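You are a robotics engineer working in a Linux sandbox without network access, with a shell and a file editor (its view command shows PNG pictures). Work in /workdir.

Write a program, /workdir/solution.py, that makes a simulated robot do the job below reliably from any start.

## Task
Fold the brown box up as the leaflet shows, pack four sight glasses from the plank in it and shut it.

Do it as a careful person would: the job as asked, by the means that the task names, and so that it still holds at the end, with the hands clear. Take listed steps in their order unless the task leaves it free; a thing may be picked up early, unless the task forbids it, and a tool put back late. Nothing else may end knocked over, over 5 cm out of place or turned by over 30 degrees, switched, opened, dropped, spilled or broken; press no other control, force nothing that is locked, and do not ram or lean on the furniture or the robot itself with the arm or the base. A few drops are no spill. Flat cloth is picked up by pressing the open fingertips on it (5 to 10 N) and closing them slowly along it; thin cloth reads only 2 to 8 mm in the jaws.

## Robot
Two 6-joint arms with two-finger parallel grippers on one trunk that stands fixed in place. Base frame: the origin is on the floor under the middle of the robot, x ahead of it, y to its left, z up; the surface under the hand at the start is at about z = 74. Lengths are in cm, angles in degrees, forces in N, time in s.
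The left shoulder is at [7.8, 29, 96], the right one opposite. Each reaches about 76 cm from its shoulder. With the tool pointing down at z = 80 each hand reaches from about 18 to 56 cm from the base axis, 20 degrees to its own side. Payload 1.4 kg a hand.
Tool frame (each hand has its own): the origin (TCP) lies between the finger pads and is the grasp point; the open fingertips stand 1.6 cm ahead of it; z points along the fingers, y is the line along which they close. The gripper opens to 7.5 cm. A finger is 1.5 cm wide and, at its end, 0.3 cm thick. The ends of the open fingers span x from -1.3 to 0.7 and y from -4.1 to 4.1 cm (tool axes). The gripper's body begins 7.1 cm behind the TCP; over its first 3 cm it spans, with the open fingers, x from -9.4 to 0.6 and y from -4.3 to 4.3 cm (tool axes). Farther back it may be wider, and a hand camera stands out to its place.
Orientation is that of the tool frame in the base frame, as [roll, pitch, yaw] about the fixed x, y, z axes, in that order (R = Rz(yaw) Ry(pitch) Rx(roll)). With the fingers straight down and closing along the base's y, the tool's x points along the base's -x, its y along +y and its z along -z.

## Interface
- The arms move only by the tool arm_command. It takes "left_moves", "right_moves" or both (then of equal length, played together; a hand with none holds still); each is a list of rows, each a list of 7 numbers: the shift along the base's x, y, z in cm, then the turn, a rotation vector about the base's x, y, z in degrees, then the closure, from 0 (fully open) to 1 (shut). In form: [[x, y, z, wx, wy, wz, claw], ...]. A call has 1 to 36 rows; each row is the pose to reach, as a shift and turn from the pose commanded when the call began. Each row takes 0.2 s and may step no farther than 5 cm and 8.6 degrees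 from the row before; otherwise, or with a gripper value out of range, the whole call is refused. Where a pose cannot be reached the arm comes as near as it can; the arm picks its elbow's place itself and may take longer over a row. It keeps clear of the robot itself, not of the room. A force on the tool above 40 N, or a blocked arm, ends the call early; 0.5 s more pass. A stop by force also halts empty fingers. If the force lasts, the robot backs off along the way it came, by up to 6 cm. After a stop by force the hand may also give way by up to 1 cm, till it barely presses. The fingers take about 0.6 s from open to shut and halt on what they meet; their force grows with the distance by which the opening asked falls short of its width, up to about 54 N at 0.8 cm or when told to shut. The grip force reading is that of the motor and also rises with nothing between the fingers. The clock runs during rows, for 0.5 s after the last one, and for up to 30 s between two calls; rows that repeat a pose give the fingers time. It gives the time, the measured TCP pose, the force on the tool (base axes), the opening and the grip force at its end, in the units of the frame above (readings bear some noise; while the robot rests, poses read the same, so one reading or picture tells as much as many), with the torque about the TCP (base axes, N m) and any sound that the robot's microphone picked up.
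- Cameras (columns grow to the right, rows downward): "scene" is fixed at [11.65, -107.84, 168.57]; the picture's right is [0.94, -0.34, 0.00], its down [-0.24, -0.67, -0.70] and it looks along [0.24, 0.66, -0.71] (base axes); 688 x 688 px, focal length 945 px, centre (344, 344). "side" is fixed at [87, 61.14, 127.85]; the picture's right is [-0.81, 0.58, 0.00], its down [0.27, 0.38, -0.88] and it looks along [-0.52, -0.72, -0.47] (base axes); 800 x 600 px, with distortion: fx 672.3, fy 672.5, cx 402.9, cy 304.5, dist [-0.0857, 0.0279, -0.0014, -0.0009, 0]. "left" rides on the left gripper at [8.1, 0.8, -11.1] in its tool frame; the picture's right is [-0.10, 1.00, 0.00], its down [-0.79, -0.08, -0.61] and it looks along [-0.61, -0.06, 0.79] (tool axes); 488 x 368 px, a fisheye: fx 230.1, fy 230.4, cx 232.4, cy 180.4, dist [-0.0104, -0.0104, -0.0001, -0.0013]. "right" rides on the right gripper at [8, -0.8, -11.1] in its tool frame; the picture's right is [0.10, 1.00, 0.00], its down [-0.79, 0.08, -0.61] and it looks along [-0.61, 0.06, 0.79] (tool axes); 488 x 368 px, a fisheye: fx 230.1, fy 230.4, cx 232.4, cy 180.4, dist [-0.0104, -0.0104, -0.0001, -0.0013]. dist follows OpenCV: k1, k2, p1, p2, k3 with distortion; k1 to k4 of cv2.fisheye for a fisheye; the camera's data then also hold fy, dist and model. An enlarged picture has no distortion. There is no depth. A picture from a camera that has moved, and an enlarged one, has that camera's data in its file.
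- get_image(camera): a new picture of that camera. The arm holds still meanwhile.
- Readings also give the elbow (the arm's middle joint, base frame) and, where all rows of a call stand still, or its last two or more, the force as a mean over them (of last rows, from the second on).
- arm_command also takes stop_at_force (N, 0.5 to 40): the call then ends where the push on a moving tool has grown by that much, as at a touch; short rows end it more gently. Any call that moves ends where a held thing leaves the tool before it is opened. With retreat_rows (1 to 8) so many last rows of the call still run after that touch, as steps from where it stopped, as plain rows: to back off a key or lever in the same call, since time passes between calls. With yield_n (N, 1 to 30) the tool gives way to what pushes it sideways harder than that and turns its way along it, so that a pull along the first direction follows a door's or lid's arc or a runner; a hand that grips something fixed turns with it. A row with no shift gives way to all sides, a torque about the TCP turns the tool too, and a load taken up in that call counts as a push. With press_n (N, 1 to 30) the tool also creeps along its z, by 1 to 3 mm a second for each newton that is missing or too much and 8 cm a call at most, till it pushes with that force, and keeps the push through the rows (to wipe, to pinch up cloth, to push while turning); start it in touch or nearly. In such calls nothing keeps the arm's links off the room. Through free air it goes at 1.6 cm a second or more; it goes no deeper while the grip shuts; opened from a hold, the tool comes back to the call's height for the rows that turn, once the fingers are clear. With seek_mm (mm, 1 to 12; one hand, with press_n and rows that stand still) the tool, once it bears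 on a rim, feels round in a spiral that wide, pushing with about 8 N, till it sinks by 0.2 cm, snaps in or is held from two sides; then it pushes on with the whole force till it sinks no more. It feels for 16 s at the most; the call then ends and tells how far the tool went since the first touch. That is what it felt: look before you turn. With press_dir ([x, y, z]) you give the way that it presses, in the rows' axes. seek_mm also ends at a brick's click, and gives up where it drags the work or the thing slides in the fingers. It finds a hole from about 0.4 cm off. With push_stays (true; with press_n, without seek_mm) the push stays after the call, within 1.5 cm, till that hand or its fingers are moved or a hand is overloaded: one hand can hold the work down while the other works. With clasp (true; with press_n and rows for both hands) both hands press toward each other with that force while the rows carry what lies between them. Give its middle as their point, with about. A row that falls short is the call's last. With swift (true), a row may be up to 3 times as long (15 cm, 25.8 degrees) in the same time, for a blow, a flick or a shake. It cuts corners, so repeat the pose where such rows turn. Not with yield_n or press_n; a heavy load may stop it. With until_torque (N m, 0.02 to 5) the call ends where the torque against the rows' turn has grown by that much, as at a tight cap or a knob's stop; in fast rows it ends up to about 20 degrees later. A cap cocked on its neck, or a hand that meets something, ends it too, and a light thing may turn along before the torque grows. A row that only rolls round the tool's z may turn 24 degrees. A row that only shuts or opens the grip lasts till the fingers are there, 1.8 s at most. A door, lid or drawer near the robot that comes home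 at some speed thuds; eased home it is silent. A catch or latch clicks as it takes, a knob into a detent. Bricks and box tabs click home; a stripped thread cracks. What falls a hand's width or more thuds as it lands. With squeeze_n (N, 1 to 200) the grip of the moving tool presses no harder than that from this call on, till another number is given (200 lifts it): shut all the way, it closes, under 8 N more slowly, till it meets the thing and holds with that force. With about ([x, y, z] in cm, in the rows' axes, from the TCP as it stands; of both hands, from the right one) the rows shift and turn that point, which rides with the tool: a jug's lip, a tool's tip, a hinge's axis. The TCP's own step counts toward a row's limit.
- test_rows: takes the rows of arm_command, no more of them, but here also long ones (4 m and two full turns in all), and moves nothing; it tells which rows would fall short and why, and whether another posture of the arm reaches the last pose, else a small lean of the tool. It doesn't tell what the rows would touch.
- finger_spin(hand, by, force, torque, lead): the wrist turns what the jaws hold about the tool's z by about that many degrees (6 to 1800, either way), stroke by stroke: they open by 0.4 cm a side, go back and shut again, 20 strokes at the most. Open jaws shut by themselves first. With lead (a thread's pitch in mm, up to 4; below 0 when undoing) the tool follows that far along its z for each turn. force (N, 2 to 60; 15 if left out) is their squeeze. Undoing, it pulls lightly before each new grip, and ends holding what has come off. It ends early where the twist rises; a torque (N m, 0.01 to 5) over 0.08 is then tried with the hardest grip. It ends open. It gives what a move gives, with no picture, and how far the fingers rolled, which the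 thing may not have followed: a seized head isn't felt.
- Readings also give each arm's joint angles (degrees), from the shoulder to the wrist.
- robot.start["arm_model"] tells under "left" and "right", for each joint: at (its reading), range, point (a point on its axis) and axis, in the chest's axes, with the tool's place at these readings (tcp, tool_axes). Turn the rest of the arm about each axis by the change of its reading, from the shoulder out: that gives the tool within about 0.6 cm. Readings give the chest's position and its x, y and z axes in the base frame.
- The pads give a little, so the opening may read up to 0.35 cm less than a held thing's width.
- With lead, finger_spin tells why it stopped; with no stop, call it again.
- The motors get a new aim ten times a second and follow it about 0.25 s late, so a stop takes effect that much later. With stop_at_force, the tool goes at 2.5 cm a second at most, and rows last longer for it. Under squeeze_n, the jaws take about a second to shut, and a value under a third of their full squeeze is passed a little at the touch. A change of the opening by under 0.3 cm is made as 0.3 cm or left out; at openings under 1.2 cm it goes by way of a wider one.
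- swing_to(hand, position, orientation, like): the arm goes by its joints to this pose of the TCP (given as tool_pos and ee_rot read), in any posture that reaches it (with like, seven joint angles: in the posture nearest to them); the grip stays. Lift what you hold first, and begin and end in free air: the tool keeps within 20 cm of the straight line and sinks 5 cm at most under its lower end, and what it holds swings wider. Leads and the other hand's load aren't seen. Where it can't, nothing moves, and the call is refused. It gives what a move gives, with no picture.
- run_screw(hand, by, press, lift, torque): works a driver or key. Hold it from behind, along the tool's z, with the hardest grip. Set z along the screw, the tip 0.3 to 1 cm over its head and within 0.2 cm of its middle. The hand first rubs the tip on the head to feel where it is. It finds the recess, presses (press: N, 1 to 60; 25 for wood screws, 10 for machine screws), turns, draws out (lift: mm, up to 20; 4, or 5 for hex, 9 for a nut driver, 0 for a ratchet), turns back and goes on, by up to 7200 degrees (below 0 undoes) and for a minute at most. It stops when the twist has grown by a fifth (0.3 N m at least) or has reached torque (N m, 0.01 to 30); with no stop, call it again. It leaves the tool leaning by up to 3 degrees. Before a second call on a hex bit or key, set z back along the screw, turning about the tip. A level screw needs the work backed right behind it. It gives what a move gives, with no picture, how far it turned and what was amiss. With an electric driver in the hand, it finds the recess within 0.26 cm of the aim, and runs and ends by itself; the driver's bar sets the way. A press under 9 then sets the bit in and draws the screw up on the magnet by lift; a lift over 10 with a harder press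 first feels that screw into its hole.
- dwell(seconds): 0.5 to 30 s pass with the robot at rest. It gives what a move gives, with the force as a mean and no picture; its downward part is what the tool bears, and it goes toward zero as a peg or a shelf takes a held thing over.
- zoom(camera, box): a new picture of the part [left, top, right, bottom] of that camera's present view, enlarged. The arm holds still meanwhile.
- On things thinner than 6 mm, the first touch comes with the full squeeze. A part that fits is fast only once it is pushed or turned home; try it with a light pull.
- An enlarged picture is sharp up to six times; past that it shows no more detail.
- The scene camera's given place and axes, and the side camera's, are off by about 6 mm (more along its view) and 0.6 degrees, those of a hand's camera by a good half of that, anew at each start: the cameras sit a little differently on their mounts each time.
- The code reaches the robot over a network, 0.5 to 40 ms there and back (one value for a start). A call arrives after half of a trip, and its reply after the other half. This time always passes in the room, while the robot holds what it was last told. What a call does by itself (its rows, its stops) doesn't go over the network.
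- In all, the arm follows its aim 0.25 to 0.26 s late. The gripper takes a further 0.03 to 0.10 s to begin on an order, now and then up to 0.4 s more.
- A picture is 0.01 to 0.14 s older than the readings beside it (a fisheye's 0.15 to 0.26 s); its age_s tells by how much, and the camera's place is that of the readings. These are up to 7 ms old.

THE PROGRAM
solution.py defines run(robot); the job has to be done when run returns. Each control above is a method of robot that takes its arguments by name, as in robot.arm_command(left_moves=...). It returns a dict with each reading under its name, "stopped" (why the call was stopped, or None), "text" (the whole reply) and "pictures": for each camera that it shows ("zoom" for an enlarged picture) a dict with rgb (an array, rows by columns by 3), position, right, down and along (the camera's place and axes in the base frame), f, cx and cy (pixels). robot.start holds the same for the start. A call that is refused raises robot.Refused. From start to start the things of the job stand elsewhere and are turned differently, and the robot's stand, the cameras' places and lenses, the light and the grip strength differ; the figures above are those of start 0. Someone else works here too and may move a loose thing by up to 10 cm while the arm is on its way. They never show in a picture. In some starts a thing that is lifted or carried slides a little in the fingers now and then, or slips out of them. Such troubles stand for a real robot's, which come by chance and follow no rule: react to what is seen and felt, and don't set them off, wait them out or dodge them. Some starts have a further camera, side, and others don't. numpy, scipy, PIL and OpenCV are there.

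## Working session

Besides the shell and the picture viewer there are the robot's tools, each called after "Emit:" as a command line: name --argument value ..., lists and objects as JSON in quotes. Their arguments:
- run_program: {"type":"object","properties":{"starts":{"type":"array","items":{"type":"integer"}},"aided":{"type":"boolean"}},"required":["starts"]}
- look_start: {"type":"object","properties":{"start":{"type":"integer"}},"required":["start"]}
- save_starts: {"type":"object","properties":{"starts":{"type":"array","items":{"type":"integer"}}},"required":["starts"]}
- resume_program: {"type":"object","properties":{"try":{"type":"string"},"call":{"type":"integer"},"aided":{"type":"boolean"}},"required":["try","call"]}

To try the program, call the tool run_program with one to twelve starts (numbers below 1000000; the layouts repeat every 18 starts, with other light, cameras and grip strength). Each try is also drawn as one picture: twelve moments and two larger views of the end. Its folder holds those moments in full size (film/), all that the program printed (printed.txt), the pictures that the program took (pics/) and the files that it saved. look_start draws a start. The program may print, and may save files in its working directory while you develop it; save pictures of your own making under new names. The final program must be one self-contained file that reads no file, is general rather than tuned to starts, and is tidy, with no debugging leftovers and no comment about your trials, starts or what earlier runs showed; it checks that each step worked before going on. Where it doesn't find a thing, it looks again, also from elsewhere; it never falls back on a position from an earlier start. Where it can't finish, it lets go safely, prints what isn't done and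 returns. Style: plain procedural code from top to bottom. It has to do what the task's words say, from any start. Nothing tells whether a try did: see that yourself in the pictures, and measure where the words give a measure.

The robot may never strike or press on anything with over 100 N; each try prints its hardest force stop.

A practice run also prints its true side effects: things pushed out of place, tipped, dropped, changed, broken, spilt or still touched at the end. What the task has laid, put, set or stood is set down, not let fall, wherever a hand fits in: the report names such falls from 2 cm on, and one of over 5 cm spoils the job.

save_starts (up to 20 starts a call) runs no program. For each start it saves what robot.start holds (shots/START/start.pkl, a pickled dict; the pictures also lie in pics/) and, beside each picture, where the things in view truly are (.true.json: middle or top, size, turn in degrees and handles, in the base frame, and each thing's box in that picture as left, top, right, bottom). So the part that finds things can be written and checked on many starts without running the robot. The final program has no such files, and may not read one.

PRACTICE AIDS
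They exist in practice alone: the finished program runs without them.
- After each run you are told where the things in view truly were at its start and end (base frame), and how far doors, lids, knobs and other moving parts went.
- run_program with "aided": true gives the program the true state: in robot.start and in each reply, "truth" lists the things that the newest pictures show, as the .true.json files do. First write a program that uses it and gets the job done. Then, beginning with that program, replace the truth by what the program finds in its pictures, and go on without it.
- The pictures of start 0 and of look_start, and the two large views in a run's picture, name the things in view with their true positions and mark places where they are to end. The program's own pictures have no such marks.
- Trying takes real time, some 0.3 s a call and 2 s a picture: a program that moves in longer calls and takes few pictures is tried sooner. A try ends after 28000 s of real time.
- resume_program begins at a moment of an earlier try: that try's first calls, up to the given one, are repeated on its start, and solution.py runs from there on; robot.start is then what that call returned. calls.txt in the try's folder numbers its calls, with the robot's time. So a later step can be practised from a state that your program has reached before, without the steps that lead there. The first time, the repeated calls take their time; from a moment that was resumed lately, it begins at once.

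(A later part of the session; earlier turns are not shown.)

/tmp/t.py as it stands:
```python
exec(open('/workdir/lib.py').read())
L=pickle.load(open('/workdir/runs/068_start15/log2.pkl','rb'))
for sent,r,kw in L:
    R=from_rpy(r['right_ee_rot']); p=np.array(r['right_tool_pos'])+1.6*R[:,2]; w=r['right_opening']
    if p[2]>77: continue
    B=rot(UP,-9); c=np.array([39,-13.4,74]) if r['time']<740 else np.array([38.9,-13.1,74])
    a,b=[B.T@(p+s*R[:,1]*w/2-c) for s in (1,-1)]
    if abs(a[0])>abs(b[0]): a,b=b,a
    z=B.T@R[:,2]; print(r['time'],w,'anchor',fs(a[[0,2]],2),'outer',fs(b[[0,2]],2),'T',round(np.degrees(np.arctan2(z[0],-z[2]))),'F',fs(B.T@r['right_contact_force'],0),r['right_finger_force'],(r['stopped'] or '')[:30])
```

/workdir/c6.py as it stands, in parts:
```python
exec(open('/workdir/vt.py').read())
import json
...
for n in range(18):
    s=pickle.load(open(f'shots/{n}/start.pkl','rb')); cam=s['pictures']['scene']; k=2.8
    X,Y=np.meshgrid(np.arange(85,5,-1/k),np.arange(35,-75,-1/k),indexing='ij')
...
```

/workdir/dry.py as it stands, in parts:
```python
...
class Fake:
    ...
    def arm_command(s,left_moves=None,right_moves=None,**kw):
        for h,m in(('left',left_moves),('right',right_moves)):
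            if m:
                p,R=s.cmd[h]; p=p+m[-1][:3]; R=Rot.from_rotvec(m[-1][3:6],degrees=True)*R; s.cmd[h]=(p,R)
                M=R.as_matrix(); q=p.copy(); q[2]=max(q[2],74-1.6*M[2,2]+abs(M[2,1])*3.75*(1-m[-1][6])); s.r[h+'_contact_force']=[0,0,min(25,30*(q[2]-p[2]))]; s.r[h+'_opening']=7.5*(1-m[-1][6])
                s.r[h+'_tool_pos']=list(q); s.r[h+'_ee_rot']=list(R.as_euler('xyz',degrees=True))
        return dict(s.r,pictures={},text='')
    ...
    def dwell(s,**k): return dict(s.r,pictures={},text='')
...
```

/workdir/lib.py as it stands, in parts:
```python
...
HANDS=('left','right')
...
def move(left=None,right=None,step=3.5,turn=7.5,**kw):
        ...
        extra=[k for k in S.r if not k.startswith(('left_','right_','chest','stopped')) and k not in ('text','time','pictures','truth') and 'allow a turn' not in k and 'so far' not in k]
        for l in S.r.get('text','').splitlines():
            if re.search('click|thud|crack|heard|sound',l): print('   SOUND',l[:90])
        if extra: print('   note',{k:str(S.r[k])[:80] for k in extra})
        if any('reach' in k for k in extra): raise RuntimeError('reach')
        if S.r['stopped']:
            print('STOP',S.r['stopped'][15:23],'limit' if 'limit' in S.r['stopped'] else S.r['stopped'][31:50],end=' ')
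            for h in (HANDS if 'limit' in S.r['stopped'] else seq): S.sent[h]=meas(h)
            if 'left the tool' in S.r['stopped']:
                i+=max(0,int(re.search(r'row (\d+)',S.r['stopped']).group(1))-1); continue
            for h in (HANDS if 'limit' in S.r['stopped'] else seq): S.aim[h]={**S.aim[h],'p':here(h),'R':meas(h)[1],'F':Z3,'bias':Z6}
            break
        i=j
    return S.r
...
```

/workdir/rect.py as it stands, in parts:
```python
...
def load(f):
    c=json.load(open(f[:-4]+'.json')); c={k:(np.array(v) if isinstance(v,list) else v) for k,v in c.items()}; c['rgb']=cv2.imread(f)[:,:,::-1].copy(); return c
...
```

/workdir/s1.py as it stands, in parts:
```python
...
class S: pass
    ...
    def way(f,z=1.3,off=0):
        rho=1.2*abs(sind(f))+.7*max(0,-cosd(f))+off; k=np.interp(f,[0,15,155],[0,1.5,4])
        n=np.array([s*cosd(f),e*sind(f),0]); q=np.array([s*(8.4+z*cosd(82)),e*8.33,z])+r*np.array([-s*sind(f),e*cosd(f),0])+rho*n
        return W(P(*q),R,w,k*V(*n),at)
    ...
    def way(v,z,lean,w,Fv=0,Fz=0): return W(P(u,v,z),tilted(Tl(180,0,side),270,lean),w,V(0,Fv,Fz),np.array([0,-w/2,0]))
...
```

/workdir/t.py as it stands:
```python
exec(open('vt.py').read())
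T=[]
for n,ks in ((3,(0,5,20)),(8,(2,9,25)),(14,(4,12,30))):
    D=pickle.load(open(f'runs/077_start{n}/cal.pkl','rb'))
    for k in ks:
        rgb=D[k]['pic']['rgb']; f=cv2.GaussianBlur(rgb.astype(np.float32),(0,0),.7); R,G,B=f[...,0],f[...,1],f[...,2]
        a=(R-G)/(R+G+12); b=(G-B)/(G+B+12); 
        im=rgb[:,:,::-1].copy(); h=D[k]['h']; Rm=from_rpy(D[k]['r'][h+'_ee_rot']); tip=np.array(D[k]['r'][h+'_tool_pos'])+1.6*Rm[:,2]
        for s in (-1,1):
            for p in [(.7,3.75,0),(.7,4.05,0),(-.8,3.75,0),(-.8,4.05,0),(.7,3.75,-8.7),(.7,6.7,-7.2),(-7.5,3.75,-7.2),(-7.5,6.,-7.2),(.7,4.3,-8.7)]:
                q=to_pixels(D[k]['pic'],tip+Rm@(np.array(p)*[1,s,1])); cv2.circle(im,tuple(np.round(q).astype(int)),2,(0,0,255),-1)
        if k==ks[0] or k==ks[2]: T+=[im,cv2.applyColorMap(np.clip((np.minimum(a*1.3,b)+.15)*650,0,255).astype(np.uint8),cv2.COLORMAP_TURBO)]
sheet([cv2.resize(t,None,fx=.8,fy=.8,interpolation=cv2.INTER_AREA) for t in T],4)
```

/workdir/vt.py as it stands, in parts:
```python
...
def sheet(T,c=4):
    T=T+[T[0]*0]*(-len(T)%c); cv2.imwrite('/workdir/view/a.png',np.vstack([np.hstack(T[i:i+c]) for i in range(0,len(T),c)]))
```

```bash
cd /workdir && python3 - <<'E'
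exec(open('/workdir/vt.py').read())
T=[]
for f in ['runs/048_start15/obs00%d.pkl'%i for i in (3,4)]+sorted(glob.glob('runs/052_*/obs*.pkl'))+sorted(glob.glob('runs/054_*/obs*.pkl'))+sorted(glob.glob('runs/067_*/obs*.pkl'))[:2]+sorted(glob.glob('runs/076_*/obs*.pkl'))[1:]:
    o=pickle.load(open(f,'rb')); im=o['pic']['rgb'][:,:,::-1].copy(); cv2.putText(im,f[5:8]+f[-8:-4]+o['tag'],(5,360),0,.5,(0,255,255)); T.append(im)
sheet(T[:16],4)
for n in range(18):
    s=pickle.load(open(f'shots/{n}/start.pkl','rb')); o=[]
    for h in HANDS:
        f=s['pictures'][h]['rgb'][290:340,200:270].reshape(-1,3).mean(0); o.append(f'{f.round()} {(f[0]-f[1])/(f[0]+f[1]+12):.3f} {(f[1]-f[2])/(f[2]+f[1]+12):.3f}')
    if n%2==0: print(n,*o)
E
```

```text
0 [78. 81. 83.] -0.013 -0.016 [64. 64. 65.] 0.002 -0.008
2 [69. 62. 55.] 0.051 0.055 [61. 58. 53.] 0.021 0.041
4 [93. 90. 86.] 0.015 0.020 [68. 66. 65.] 0.015 0.011
6 [58. 60. 62.] -0.020 -0.010 [83. 83. 83.] -0.001 0.002
8 [62. 63. 63.] -0.011 0.002 [84. 86. 83.] -0.011 0.014
10 [62. 61. 61.] 0.008 0.004 [59. 56. 54.] 0.021 0.019
12 [82. 79. 74.] 0.016 0.029 [46. 46. 44.] 0.001 0.016
14 [64. 65. 65.] -0.009 0.003 [72. 71. 69.] 0.005 0.011
16 [84. 76. 66.] 0.050 0.066 [67. 64. 57.] 0.027 0.051
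```

View /workdir/view/a.png

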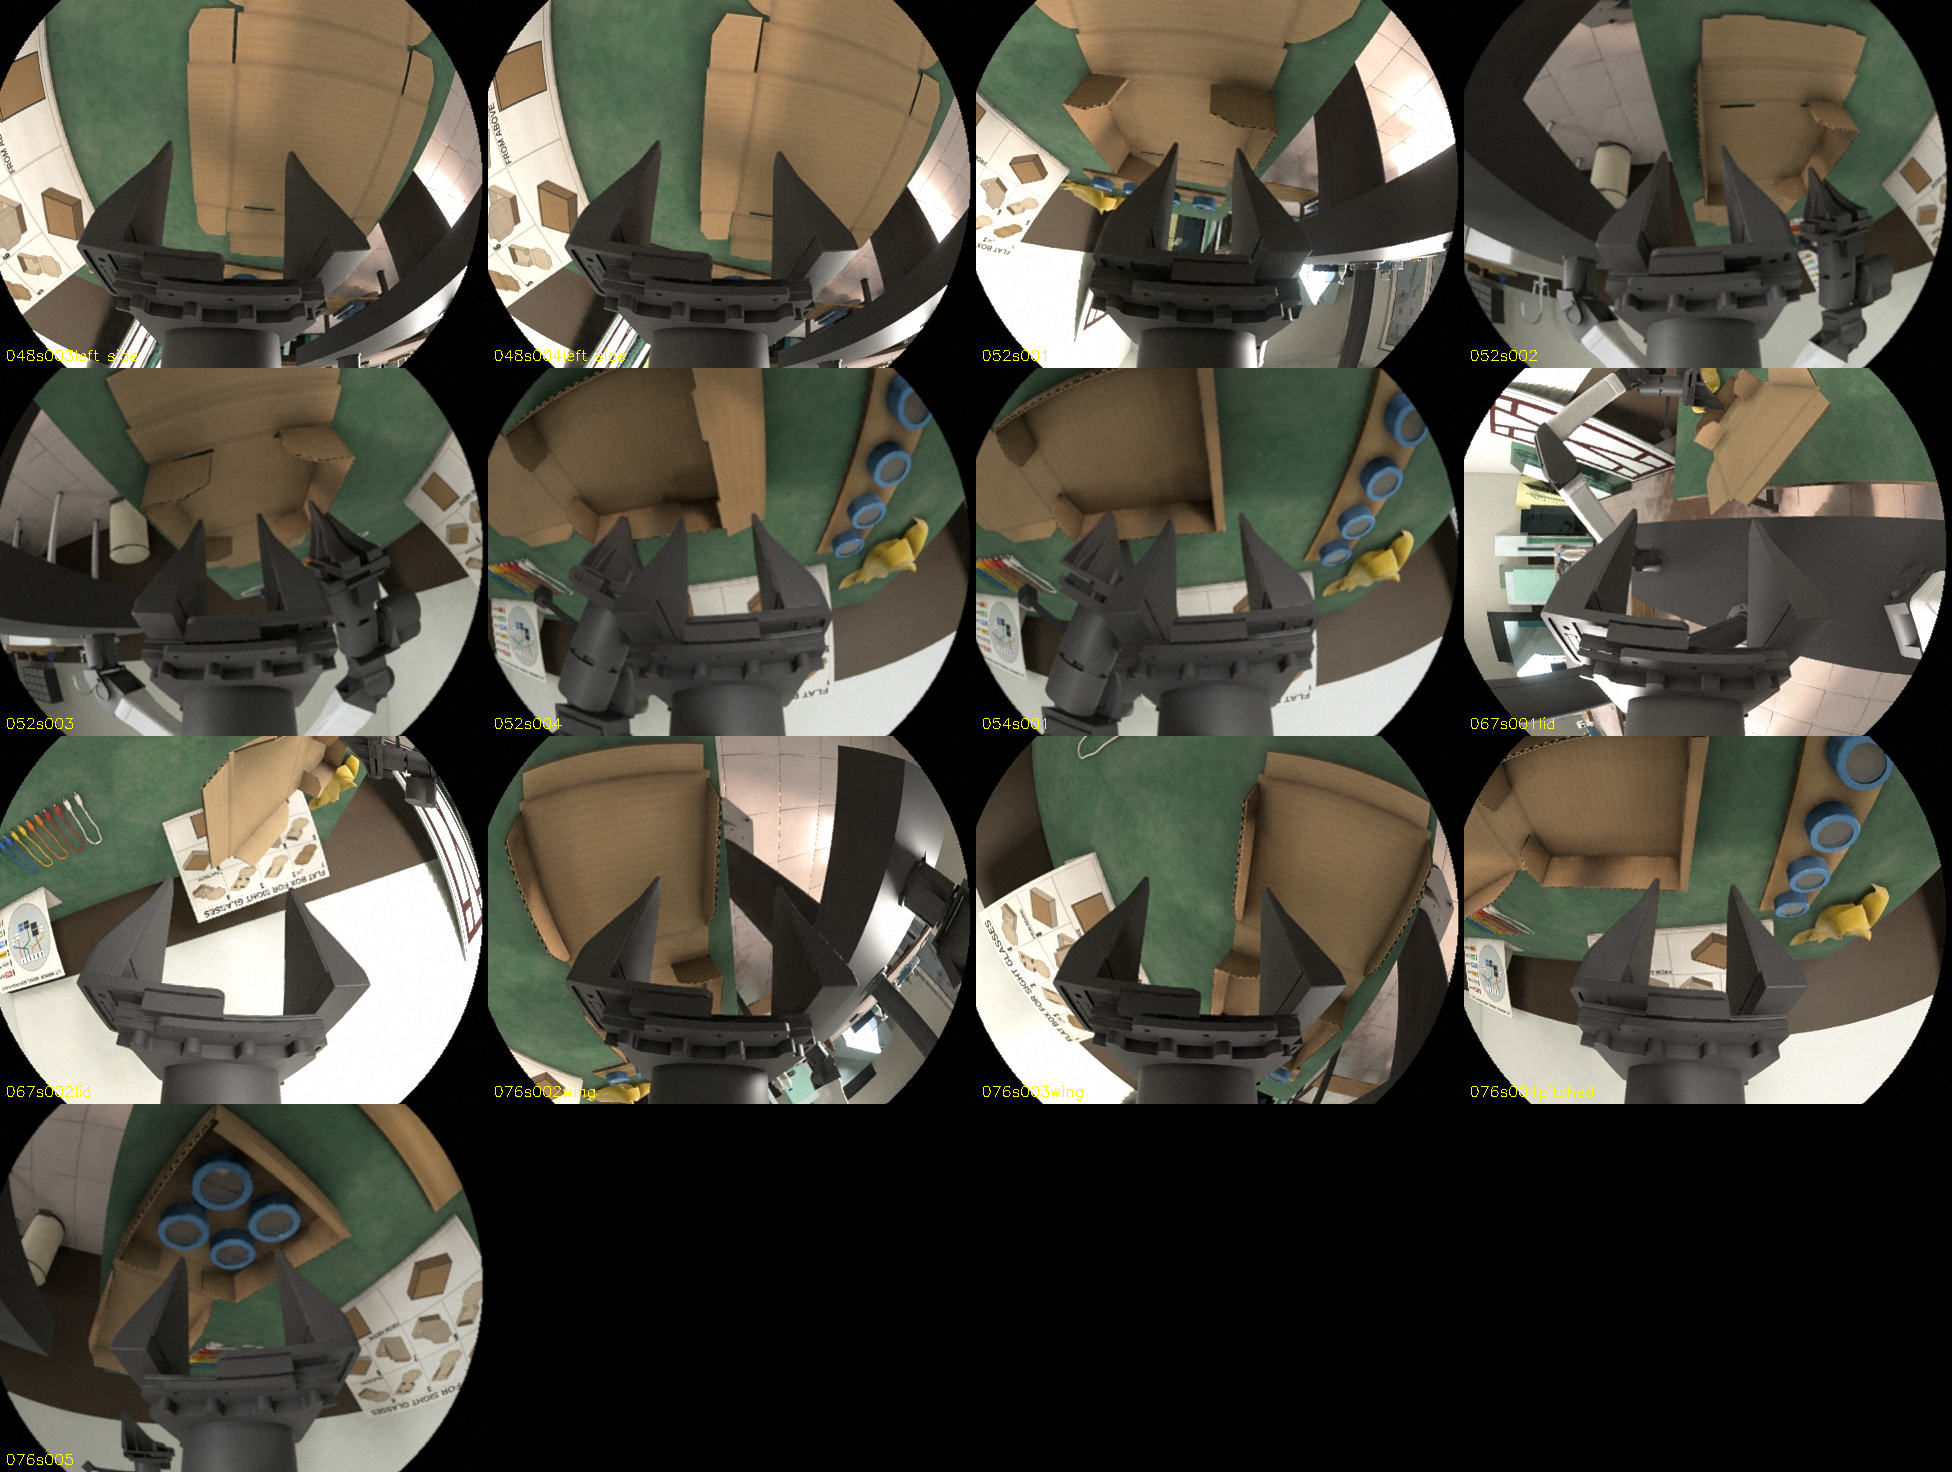

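```bash
cd /workdir && mkdir -p old && mv c[1-7].py c1.* c4.pkl e*.py s[123].py fit*.py lib_old.py t.py old/ 2>/dev/null; cat > p1.py <<'E'
"""Fold the mailer box, pack four sight glasses in it and shut it.

Lengths are in cm, angles in degrees and forces in N. A hand's place is that of the point midway between its
fingertips. The box frame stands on the table under the middle of the base: u runs along the front wall, away from
the robot, v points to the front wall and z up. Directions in the table's plane are azimuths: 0 is +u, 90 is +v.
"""
from itertools import product
from types import SimpleNamespace

import cv2
import numpy as np
from scipy.optimize import least_squares
from scipy.spatial import cKDTree
from scipy.spatial.distance import cdist
from scipy.spatial.transform import Rotation

TABLE = 74.0
OPEN = 7.5
EX, EY, UP = np.eye(3)
ZERO = np.zeros(3)
HANDS = ('left', 'right')
OTHER = {'left': 'right', 'right': 'left'}
S = SimpleNamespace()  # all that is known about the arms, the table and the box


class Trouble(Exception):
    """A step has not gone as it should."""


# ---------------------------------------------------------------------------------------------- vectors and turns

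def sind(deg):
    return np.sin(np.radians(deg))


def cosd(deg):
    return np.cos(np.radians(deg))


def norm(v):
    return np.linalg.norm(v, axis=-1)


def unit(v):
    return np.asarray(v, float) / norm(v)


def rot(axis, deg):
    """The turn about an axis by an angle, or by each of many."""
    x, y, z = unit(axis)
    K = np.array([[0, -z, y], [z, 0, -x], [-y, x, 0]])
    a = np.radians(deg)[..., None, None]
    return np.eye(3) + np.sin(a) * K + (1 - np.cos(a)) * (K @ K)


def rotvec(R):
    return Rotation.from_matrix(R).as_rotvec(degrees=True)


def from_rotvec(v):
    return Rotation.from_rotvec(v, degrees=True).as_matrix()


def tool(camera, *leans):
    """Fingers down with the camera's side at an azimuth; each (azimuth, angle) then swings the tips that way."""
    R = rot(UP, camera) @ np.diag([1., -1, -1])
    for toward, deg in leans:
        R = rot((sind(toward), -cosd(toward), 0), deg) @ R
    return R


# ------------------------------------------------------------------------------------------------ model of an arm

BASE = {'left': np.array([6., 30, 96]), 'right': np.array([6., -30, 96])}
UPPER_ARM, FOREARM, ELBOW_KINK = 26.4, np.hypot(24.5, 6), np.degrees(np.arctan2(6, 24.5))
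LOWEST = np.array([-140, -88, ELBOW_KINK + 5, -88, -88, -118.])
HIGHEST = np.array([140, 118, 175, 88, 88, 118.])
STIFFNESS = np.array([260, 470, 330, 16, 18, 13.])  # of the joints, N m per radian
FLIP = np.diag([-1., 1, -1])
CAPSULES = [  # link (hand, wrist, forearm, upper arm), both ends, radius, the share of the opening that it moves by
    (0, (-.2, 0, -.4), (-1.2, 0, -6.6), .5, .5),
    (0, (-.2, 0, -.4), (-1.2, 0, -6.6), .5, -.5),
    (0, (-.5, 0, -7.6), (-9.5, 0, -7.6), 1.2, 0),
    (0, (1, 3.9, -10.3), (-9.5, 4.2, -8.9), .6, 0),
    (0, (1, -3.9, -10.3), (-9.5, -4.2, -8.9), .6, 0),
    (0, (-4.4, 0, -11.6), (-4.4, 0, -18.2), 2.9, 0),
    (0, (-2, 0, -12.8), (9, 0, -13.6), 1.2, 0),
    (1, (0, 0, 0), (.5, 0, -7.9), 3.3, 0),
    (1, (2.6, 0, -5), (7.2, 0, -7.1), 3.3, 0),
    (2, (-24.5, 0, .5), (.5, 0, 0), 4.1, 0),
    (3, (0, 0, 0), (0, 0, -26), 4.5, 0)]
BALL_AT = np.vstack([np.linspace(c[1], c[2], 8) for c in CAPSULES])
BALL_LINK, BALL_RADIUS, BALL_SHARE = (np.repeat([c[i] for c in CAPSULES], 8) for i in (0, 3, 4))


def links(hand, q):
    """For joint angles: the fingertips' place, the tool's axes, the joints' places and axes, the links' axes."""
    q = np.asarray(q, float)
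    plane = rot(UP, q[..., 0])
    upper = plane @ rot(EY, q[..., 1])
    fore = plane @ rot(EY, q[..., 1] + q[..., 2] - 90)
    wrist = plane @ rot(EY, q[..., 1] + q[..., 2] + q[..., 3] - 180)
    R = wrist @ rot(EX, q[..., 4]) @ rot(UP, q[..., 5]) @ FLIP
    shoulder = BASE[hand] + 2 * plane[..., 0]
    elbow = shoulder + UPPER_ARM * upper[..., 2]
    bend = elbow + fore @ [24.5, 0, 6]
    centre = bend - 7.4 * wrist[..., 2]
    places = np.stack([shoulder - 2 * plane[..., 0], shoulder, elbow, bend, centre, centre], -2)
    axes = np.stack([plane[..., 2], plane[..., 1], plane[..., 1], plane[..., 1], wrist[..., 0], -R[..., 2]], -2)
    return centre + R @ [4.4, 0, 18.23], R, places, axes, (wrist, fore, upper)


def solve(hand, p, R, least_bend=12):
    """Joint angles for a pose. Beyond reach the elbow's angle falls under the straight arm's."""
    d = p - R @ [4.4, 0, 18.23] - BASE[hand]
    q1 = np.degrees(np.arctan2(d[..., 1], d[..., 0]))
    M = rot(UP, -q1) @ R @ FLIP
    pitch = np.degrees(np.arctan2(M[..., 0, 2], M[..., 2, 2]))
    q5 = -np.degrees(np.arcsin(np.clip(M[..., 1, 2], -1, 1)))
    q6 = np.degrees(np.arctan2(M[..., 1, 0], M[..., 1, 1]))
    r, z = norm(d[..., :2]) - 2 + 7.4 * sind(pitch), d[..., 2] + 7.4 * cosd(pitch)
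    c = (r * r + z * z - UPPER_ARM ** 2 - FOREARM ** 2) / (2 * UPPER_ARM * FOREARM)
    bend = np.degrees(np.arccos(np.clip(c, -1, 1)) - np.arccosh(np.maximum(c, 1)))
    b = np.maximum(bend, least_bend)
    q2 = np.degrees(np.arctan2(r, z) - np.arctan2(FOREARM * sind(b), UPPER_ARM + FOREARM * cosd(b)))
    return np.stack([q1, q2, bend + ELBOW_KINK, pitch - q2 - b - ELBOW_KINK + 180, q5, q6], -1)


def motors_for(hand, p, R):
    """The motors' angles that truly bring the hand to a pose."""
    return solve(hand, p - S.error[hand][6:9], R) - S.error[hand][:6]


def pose_at(hand, q):
    """Where the hand truly is with the motors at these angles."""
    p, R = links(hand, q + S.error[hand][:6])[:2]
    return p + S.error[hand][6:9], R


def balls(hand, q, w, truly=True):
    """Centres of the balls that fill the arm: as it truly stands, or as the robot believes."""
    error = S.error[hand] * truly
    p, R, places, _, (wrist, fore, upper) = links(hand, q + error[:6])
    frames = np.stack([R, wrist, fore, upper], -3)[..., BALL_LINK, :, :]
    origins = np.stack([p, places[..., 3, :], places[..., 3, :], places[..., 2, :]], -2)[..., BALL_LINK, :]
    return origins + np.einsum('...ij,...j->...i', frames, BALL_AT + w * BALL_SHARE[:, None] * EY) + error[6:9]


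def reach_room(hand, q):
    """How far a posture is from the joints' stops, from the straight arm and from the robot's body."""
    stops = np.minimum(q - LOWEST, HIGHEST - q).min(-1)
    stretch = (q[..., 2] - ELBOW_KINK - 12 + min(0, S.error[hand][2])) / 3
    b, radius = balls(hand, q, 0, False)[..., BALL_LINK < 2, :], BALL_RADIUS[BALL_LINK < 2]
    shelf = norm(np.maximum(np.abs(b - [4.1, 0, 82.3]) - [12.2, 43, 2.6], 0)) - radius
    column = norm(b[..., :2] - BASE[hand][:2]) - radius - 4
    return np.minimum(np.minimum(stops, stretch), np.minimum(shelf, column).min(-1))


def arm_gap(hand, q, w):
    """The gap to the other arm."""
    other, gaps = OTHER[hand], []
    for truly in (True, False):
        mine = balls(hand, q, w, truly)
        d = cdist(mine.reshape(-1, 3), balls(other, S.motors[other], opening(other), truly)) - BALL_RADIUS
        gaps.append((d.min(1).reshape(mine.shape[:-1]) - BALL_RADIUS).min(-1))
    return np.minimum(*gaps)


# ------------------------------------------------------------------------------------------------------- readings

def read_pose(hand, reading):
    R = Rotation.from_euler('xyz', reading[hand + '_ee_rot'], degrees=True).as_matrix()
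    return np.array(reading[hand + '_tool_pos']) + 1.6 * R[:, 2], R


def pose(hand):
    return pose_at(hand, solve(hand, *read_pose(hand, S.reading), 0))


def here(hand):
    """Where the point of the tool that is being steered has got to."""
    p, R = pose(hand)
    return p + R @ S.aim[hand]['at']


def force(hand):
    return np.array(S.reading[hand + '_contact_force'])


def load_centre(hand):
    """Where the table bears the hand, from between its fingertips."""
    moment = 100 * np.array(S.reading[hand + '_moment']) + np.cross(-1.6 * pose(hand)[1][:, 2], force(hand))
    return np.cross(UP, moment) / max(5, force(hand)[2])


def opening(hand):
    return S.reading[hand + '_opening']


def grip(hand):
    return S.reading[hand + '_finger_force']


# --------------------------------------------------------------------------------------------------------- motion
# An aim is a dict: the point `at` of the tool is to be at p, with the tool's axes R and the opening w, while the
# force F acts on it. `bias` is what the joints are given on top to overcome their friction. A waypoint holds the
# entries that change, and may ask for at least n rows.

def take_over(hand, w):
    """Go on from where the hand is, as the robot does after a stop."""
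    S.sent[hand] = read_pose(hand, S.reading)
    S.motors[hand] = solve(hand, *S.sent[hand], 0)
    at = S.aim[hand]['at'] if hand in S.aim else ZERO
    p, R = pose(hand)
    S.aim[hand] = dict(p=p + R @ at, R=R, w=w, F=ZERO, at=at, bias=np.zeros(6))


def steer_by(hand, at):
    aim = S.aim[hand]
    S.aim[hand] = dict(aim, p=aim['p'] + aim['R'] @ (at - aim['at']), at=at)


def command_for(hand, aim):
    """The motors' angles for an aim, allowing for the joints' give under its force."""
    q = motors_for(hand, aim['p'] - aim['R'] @ aim['at'], aim['R'])
    q[2] = max(q[2], ELBOW_KINK + 12 - S.error[hand][2])
    places, axes = links(hand, q)[2:4]
    torque = np.sum(axes * np.cross((aim['p'] - places) / 100, aim['F']), 1)
    return np.clip(q - np.degrees(torque / STIFFNESS) + aim['bias'], LOWEST + .3, HIGHEST - .3)


def strides(a, b, step, turn):
    """How many rows it takes from one pose to another."""
    return int(np.ceil(max(norm(b[0] - a[0]) / step, norm(rotvec(b[1] @ a[1].T)) / turn, 1e-3)))


def aims_through(hand, waypoints, step, turn):
    aims, a = [], S.aim[hand]
    for waypoint in waypoints:
        b = {key: waypoint.get(key, a[key]) for key in a}
        n = max(waypoint.get('n', 1), strides(*(links(hand, command_for(hand, x)) for x in (a, b)), step, turn))
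        for t in np.arange(1, n + 1) / n:
            aim = {key: a[key] + t * (b[key] - a[key]) for key in a}
            aims.append(dict(aim, R=from_rotvec(t * rotvec(b['R'] @ a['R'].T)) @ a['R']))
        a = b
    return aims


def move_hands(waypoints, step=3.5, turn=7.5, **options):
    """Take one hand or both through waypoints. Tells whether they got through without a stop by force."""
    aims = {hand: aims_through(hand, ways, step, turn) for hand, ways in waypoints.items()}
    rows, last = [], {hand: S.motors[hand] for hand in aims}
    for i in range(max(map(len, aims.values()))):
        aim = {hand: aims[hand][min(i, len(aims[hand]) - 1)] for hand in aims}
        q = {hand: command_for(hand, aim[hand]) for hand in aims}
        n = max(strides(links(hand, last[hand]), links(hand, q[hand]), 4.5, 8.45) for hand in aims)
        n += n > 1
        rows += [{hand: (aim[hand], last[hand] + (q[hand] - last[hand]) * k / n) for hand in aims}
                 for k in range(1, n + 1)]
        last = q
    while rows:
        batch, moves = rows[:36], {}
        for hand in aims:
            (p0, R0), (p, R) = S.sent[hand], links(hand, [row[hand][1] for row in batch])[:2]
            claw = [np.clip(1 - row[hand][0]['w'] / OPEN, 0, 1) for row in batch]
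            shift = p - p0 - 1.6 * (R[..., 2] - R0[:, 2])
            moves[hand + '_moves'] = np.c_[shift, rotvec(R @ R0.T), claw].tolist()
        S.reading = S.robot.arm_command(**moves, **options)
        S.heard += str(S.reading.get('heard', ''))
        for hand in aims:
            S.aim[hand], S.motors[hand] = batch[-1][hand]
            S.sent[hand] = links(hand, S.motors[hand])[:2]
        stopped = S.reading['stopped'] or ''
        fell_short = any('out of reach' in key for key in S.reading)
        if stopped or fell_short:
            for hand in HANDS if 'limit' in stopped else aims:
                take_over(hand, S.aim[hand]['w'])
            if fell_short:
                raise Trouble('an arm could not get where it was sent')
            if 'left the tool' not in stopped:
                return False
            done = int(stopped.split('row ')[1].split()[0].strip(':,')) - 1
            rest = {hand: [row[hand][0] for row in rows[done:]] for hand in aims}
            return move_hands(rest, 4.4, 8.4, **options)
        rows = rows[36:]
    return True


def move(hand, *waypoints, **options):
    return move_hands({hand: waypoints}, **options)


def wait(seconds):
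    S.reading = S.robot.dwell(seconds=seconds)
    S.heard += str(S.reading.get('heard', ''))


def trim(hand, tries=3):
    """Take out what sag and friction leave between the hand and its aim."""
    for _ in range(tries):
        aim = S.aim[hand]
        if norm(here(hand) - aim['p']) < .15:
            return
        short = motors_for(hand, aim['p'] - aim['R'] @ aim['at'], aim['R']) - motors_for(hand, *pose(hand))
        move(hand, dict(bias=np.clip(aim['bias'] + np.clip(short, -3, 3), -5, 5)))


def touch_down(hand):
    """Sink in small steps till something bears the hand."""
    before = force(hand)[2]
    for _ in range(14):
        move(hand, dict(p=S.aim[hand]['p'] - .2 * UP))
        if force(hand)[2] - before > 4 and here(hand)[2] - S.aim[hand]['p'][2] > .05:
            return
    raise Trouble('the hand found nothing to bear on')


def press(hand, newtons, tries=4):
    """Press down with this force where the hand stands."""
    move(hand, dict(p=here(hand), F=newtons * UP, n=3))
    for _ in range(tries):
        missing = newtons * UP - force(hand)
        if norm(missing) < 2.5:
            return
        move(hand, dict(p=here(hand), F=S.aim[hand]['F'] + .6 * missing, n=2))


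def keep_pressing(hand, newtons):
    """The force to ask for next so that the hand goes on pressing down this hard."""
    return S.aim[hand]['F'] + .7 * (newtons - force(hand)[2]) * UP


def land(hand, p, R, at=ZERO, high=4):
    """Set a point of the open hand down on p."""
    move(hand, dict(p=p + high * UP, R=R, w=OPEN, F=ZERO, at=at, bias=np.zeros(6)), dict(p=p + UP))
    trim(hand)
    touch_down(hand)


def lift(hand, height=8):
    """Stop pressing and rise till the fingertips are this high over the table."""
    steer_by(hand, ZERO)
    p = S.aim[hand]['p']
    move(hand, dict(F=ZERO), dict(p=p + max(0, TABLE + height - p[2]) * UP, bias=np.zeros(6)))


def let_go(hand, w=4.):
    move(hand, dict(p=here(hand), w=w, F=ZERO, n=3), squeeze_n=200)
    lift(hand)
E
grep -h "left the tool" -r runs/*/printed.txt | head -3 | cut -c1-300; python3 - <<'E'
import pickle,glob
seen=set()
for f in sorted(glob.glob('/workdir/runs/*/log2.pkl')):
    try: L=pickle.load(open(f,'rb'))
    except Exception: continue
    for s,r,kw in L:
        if r.get('stopped'):
            import re
            k=re.sub(r'[\d.]+','#',r['stopped'])
            if k not in seen: seen.add(k); print(r['stopped'])
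        for key in r:
            k=re.sub(r'left|right|[\d.]+','#',key)
            if k not in seen and not key.startswith(('left_','right_')): seen.add(k); print('KEY',key,'=',str(r[key])[:120])
E
```

```text
   note {'stopped in row 3 (right hand)': 'the held thing left the tool; the commanded pose is now the measured one'}
STOP stopped in row 3 (right hand): the held thing left the tool; the commaTraceback (most recent call last):
  File "<stdin>", line 12, in <module>
NameError: name 're' is not defined. Did you mean: 'r'? Or did you forget to import 're'?
```

```bash
cd /workdir && python3 - <<'E'
import pickle,glob,re
seen=set()
for f in sorted(glob.glob('/workdir/runs/*/log2.pkl')):
    try: L=pickle.load(open(f,'rb'))
    except Exception: continue
    for s,r,kw in L:
        if r.get('stopped'):
            k=re.sub(r'left|right|[\d.]+','#',r['stopped'])
            if k not in seen: seen.add(k); print(r['stopped'])
        for key in r:
            k=re.sub(r'left|right|[\d.]+','#',key)
            if k not in seen and not key.startswith(('left_','right_')): seen.add(k); print('KEY',key,'=',str(r[key])[:120])
E
```

```text
KEY stopped = None
KEY time = 3.2
KEY left joints allow a turn about the tool's z of = [140.0, -110.0]
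KEY chest position = [0.01, 0.01, 96.01]
KEY chest axes = [[1.0, 0.0, 0.0], [0.0, 1.0, 0.0], [0.0, 0.0, 1.0]]
KEY truth = [{'name': 'brown box', 'centre': [43.7, -16.9, 74.1], 'size': [16.3, 17.3, 0.3], 'yaw': -174.0, 'tilt': 0, 'foot_top_z':
stopped in row 4 (right hand): the force on the tool passed its limit at 40 N (the readings are from after the stop); the commanded pose is now the measured one
KEY stops so far = 1, the hardest at 40 N
KEY stopped in row 4 (right hand) = the force on the tool passed its limit at 40 N (the readings are from after the stop); the commanded pose is now the mea
stopped in row 3 (right hand): the held thing left the tool; the commanded pose is now the measured one
KEY right hand out of reach, approached as far as the arm can = row 1 (row 1: joint 4 at its end (1 is at the shoulder); short by 0.2 cm and 3.0 degrees)
KEY the left forearm leant on something, up to 5 N = 
KEY heard = click, click
stopped in row 5 (right hand): the force on the tool passed its limit at 57 N (the readings are from after the stop) (hand on the robot's body); the commanded pose is now the measured one
```

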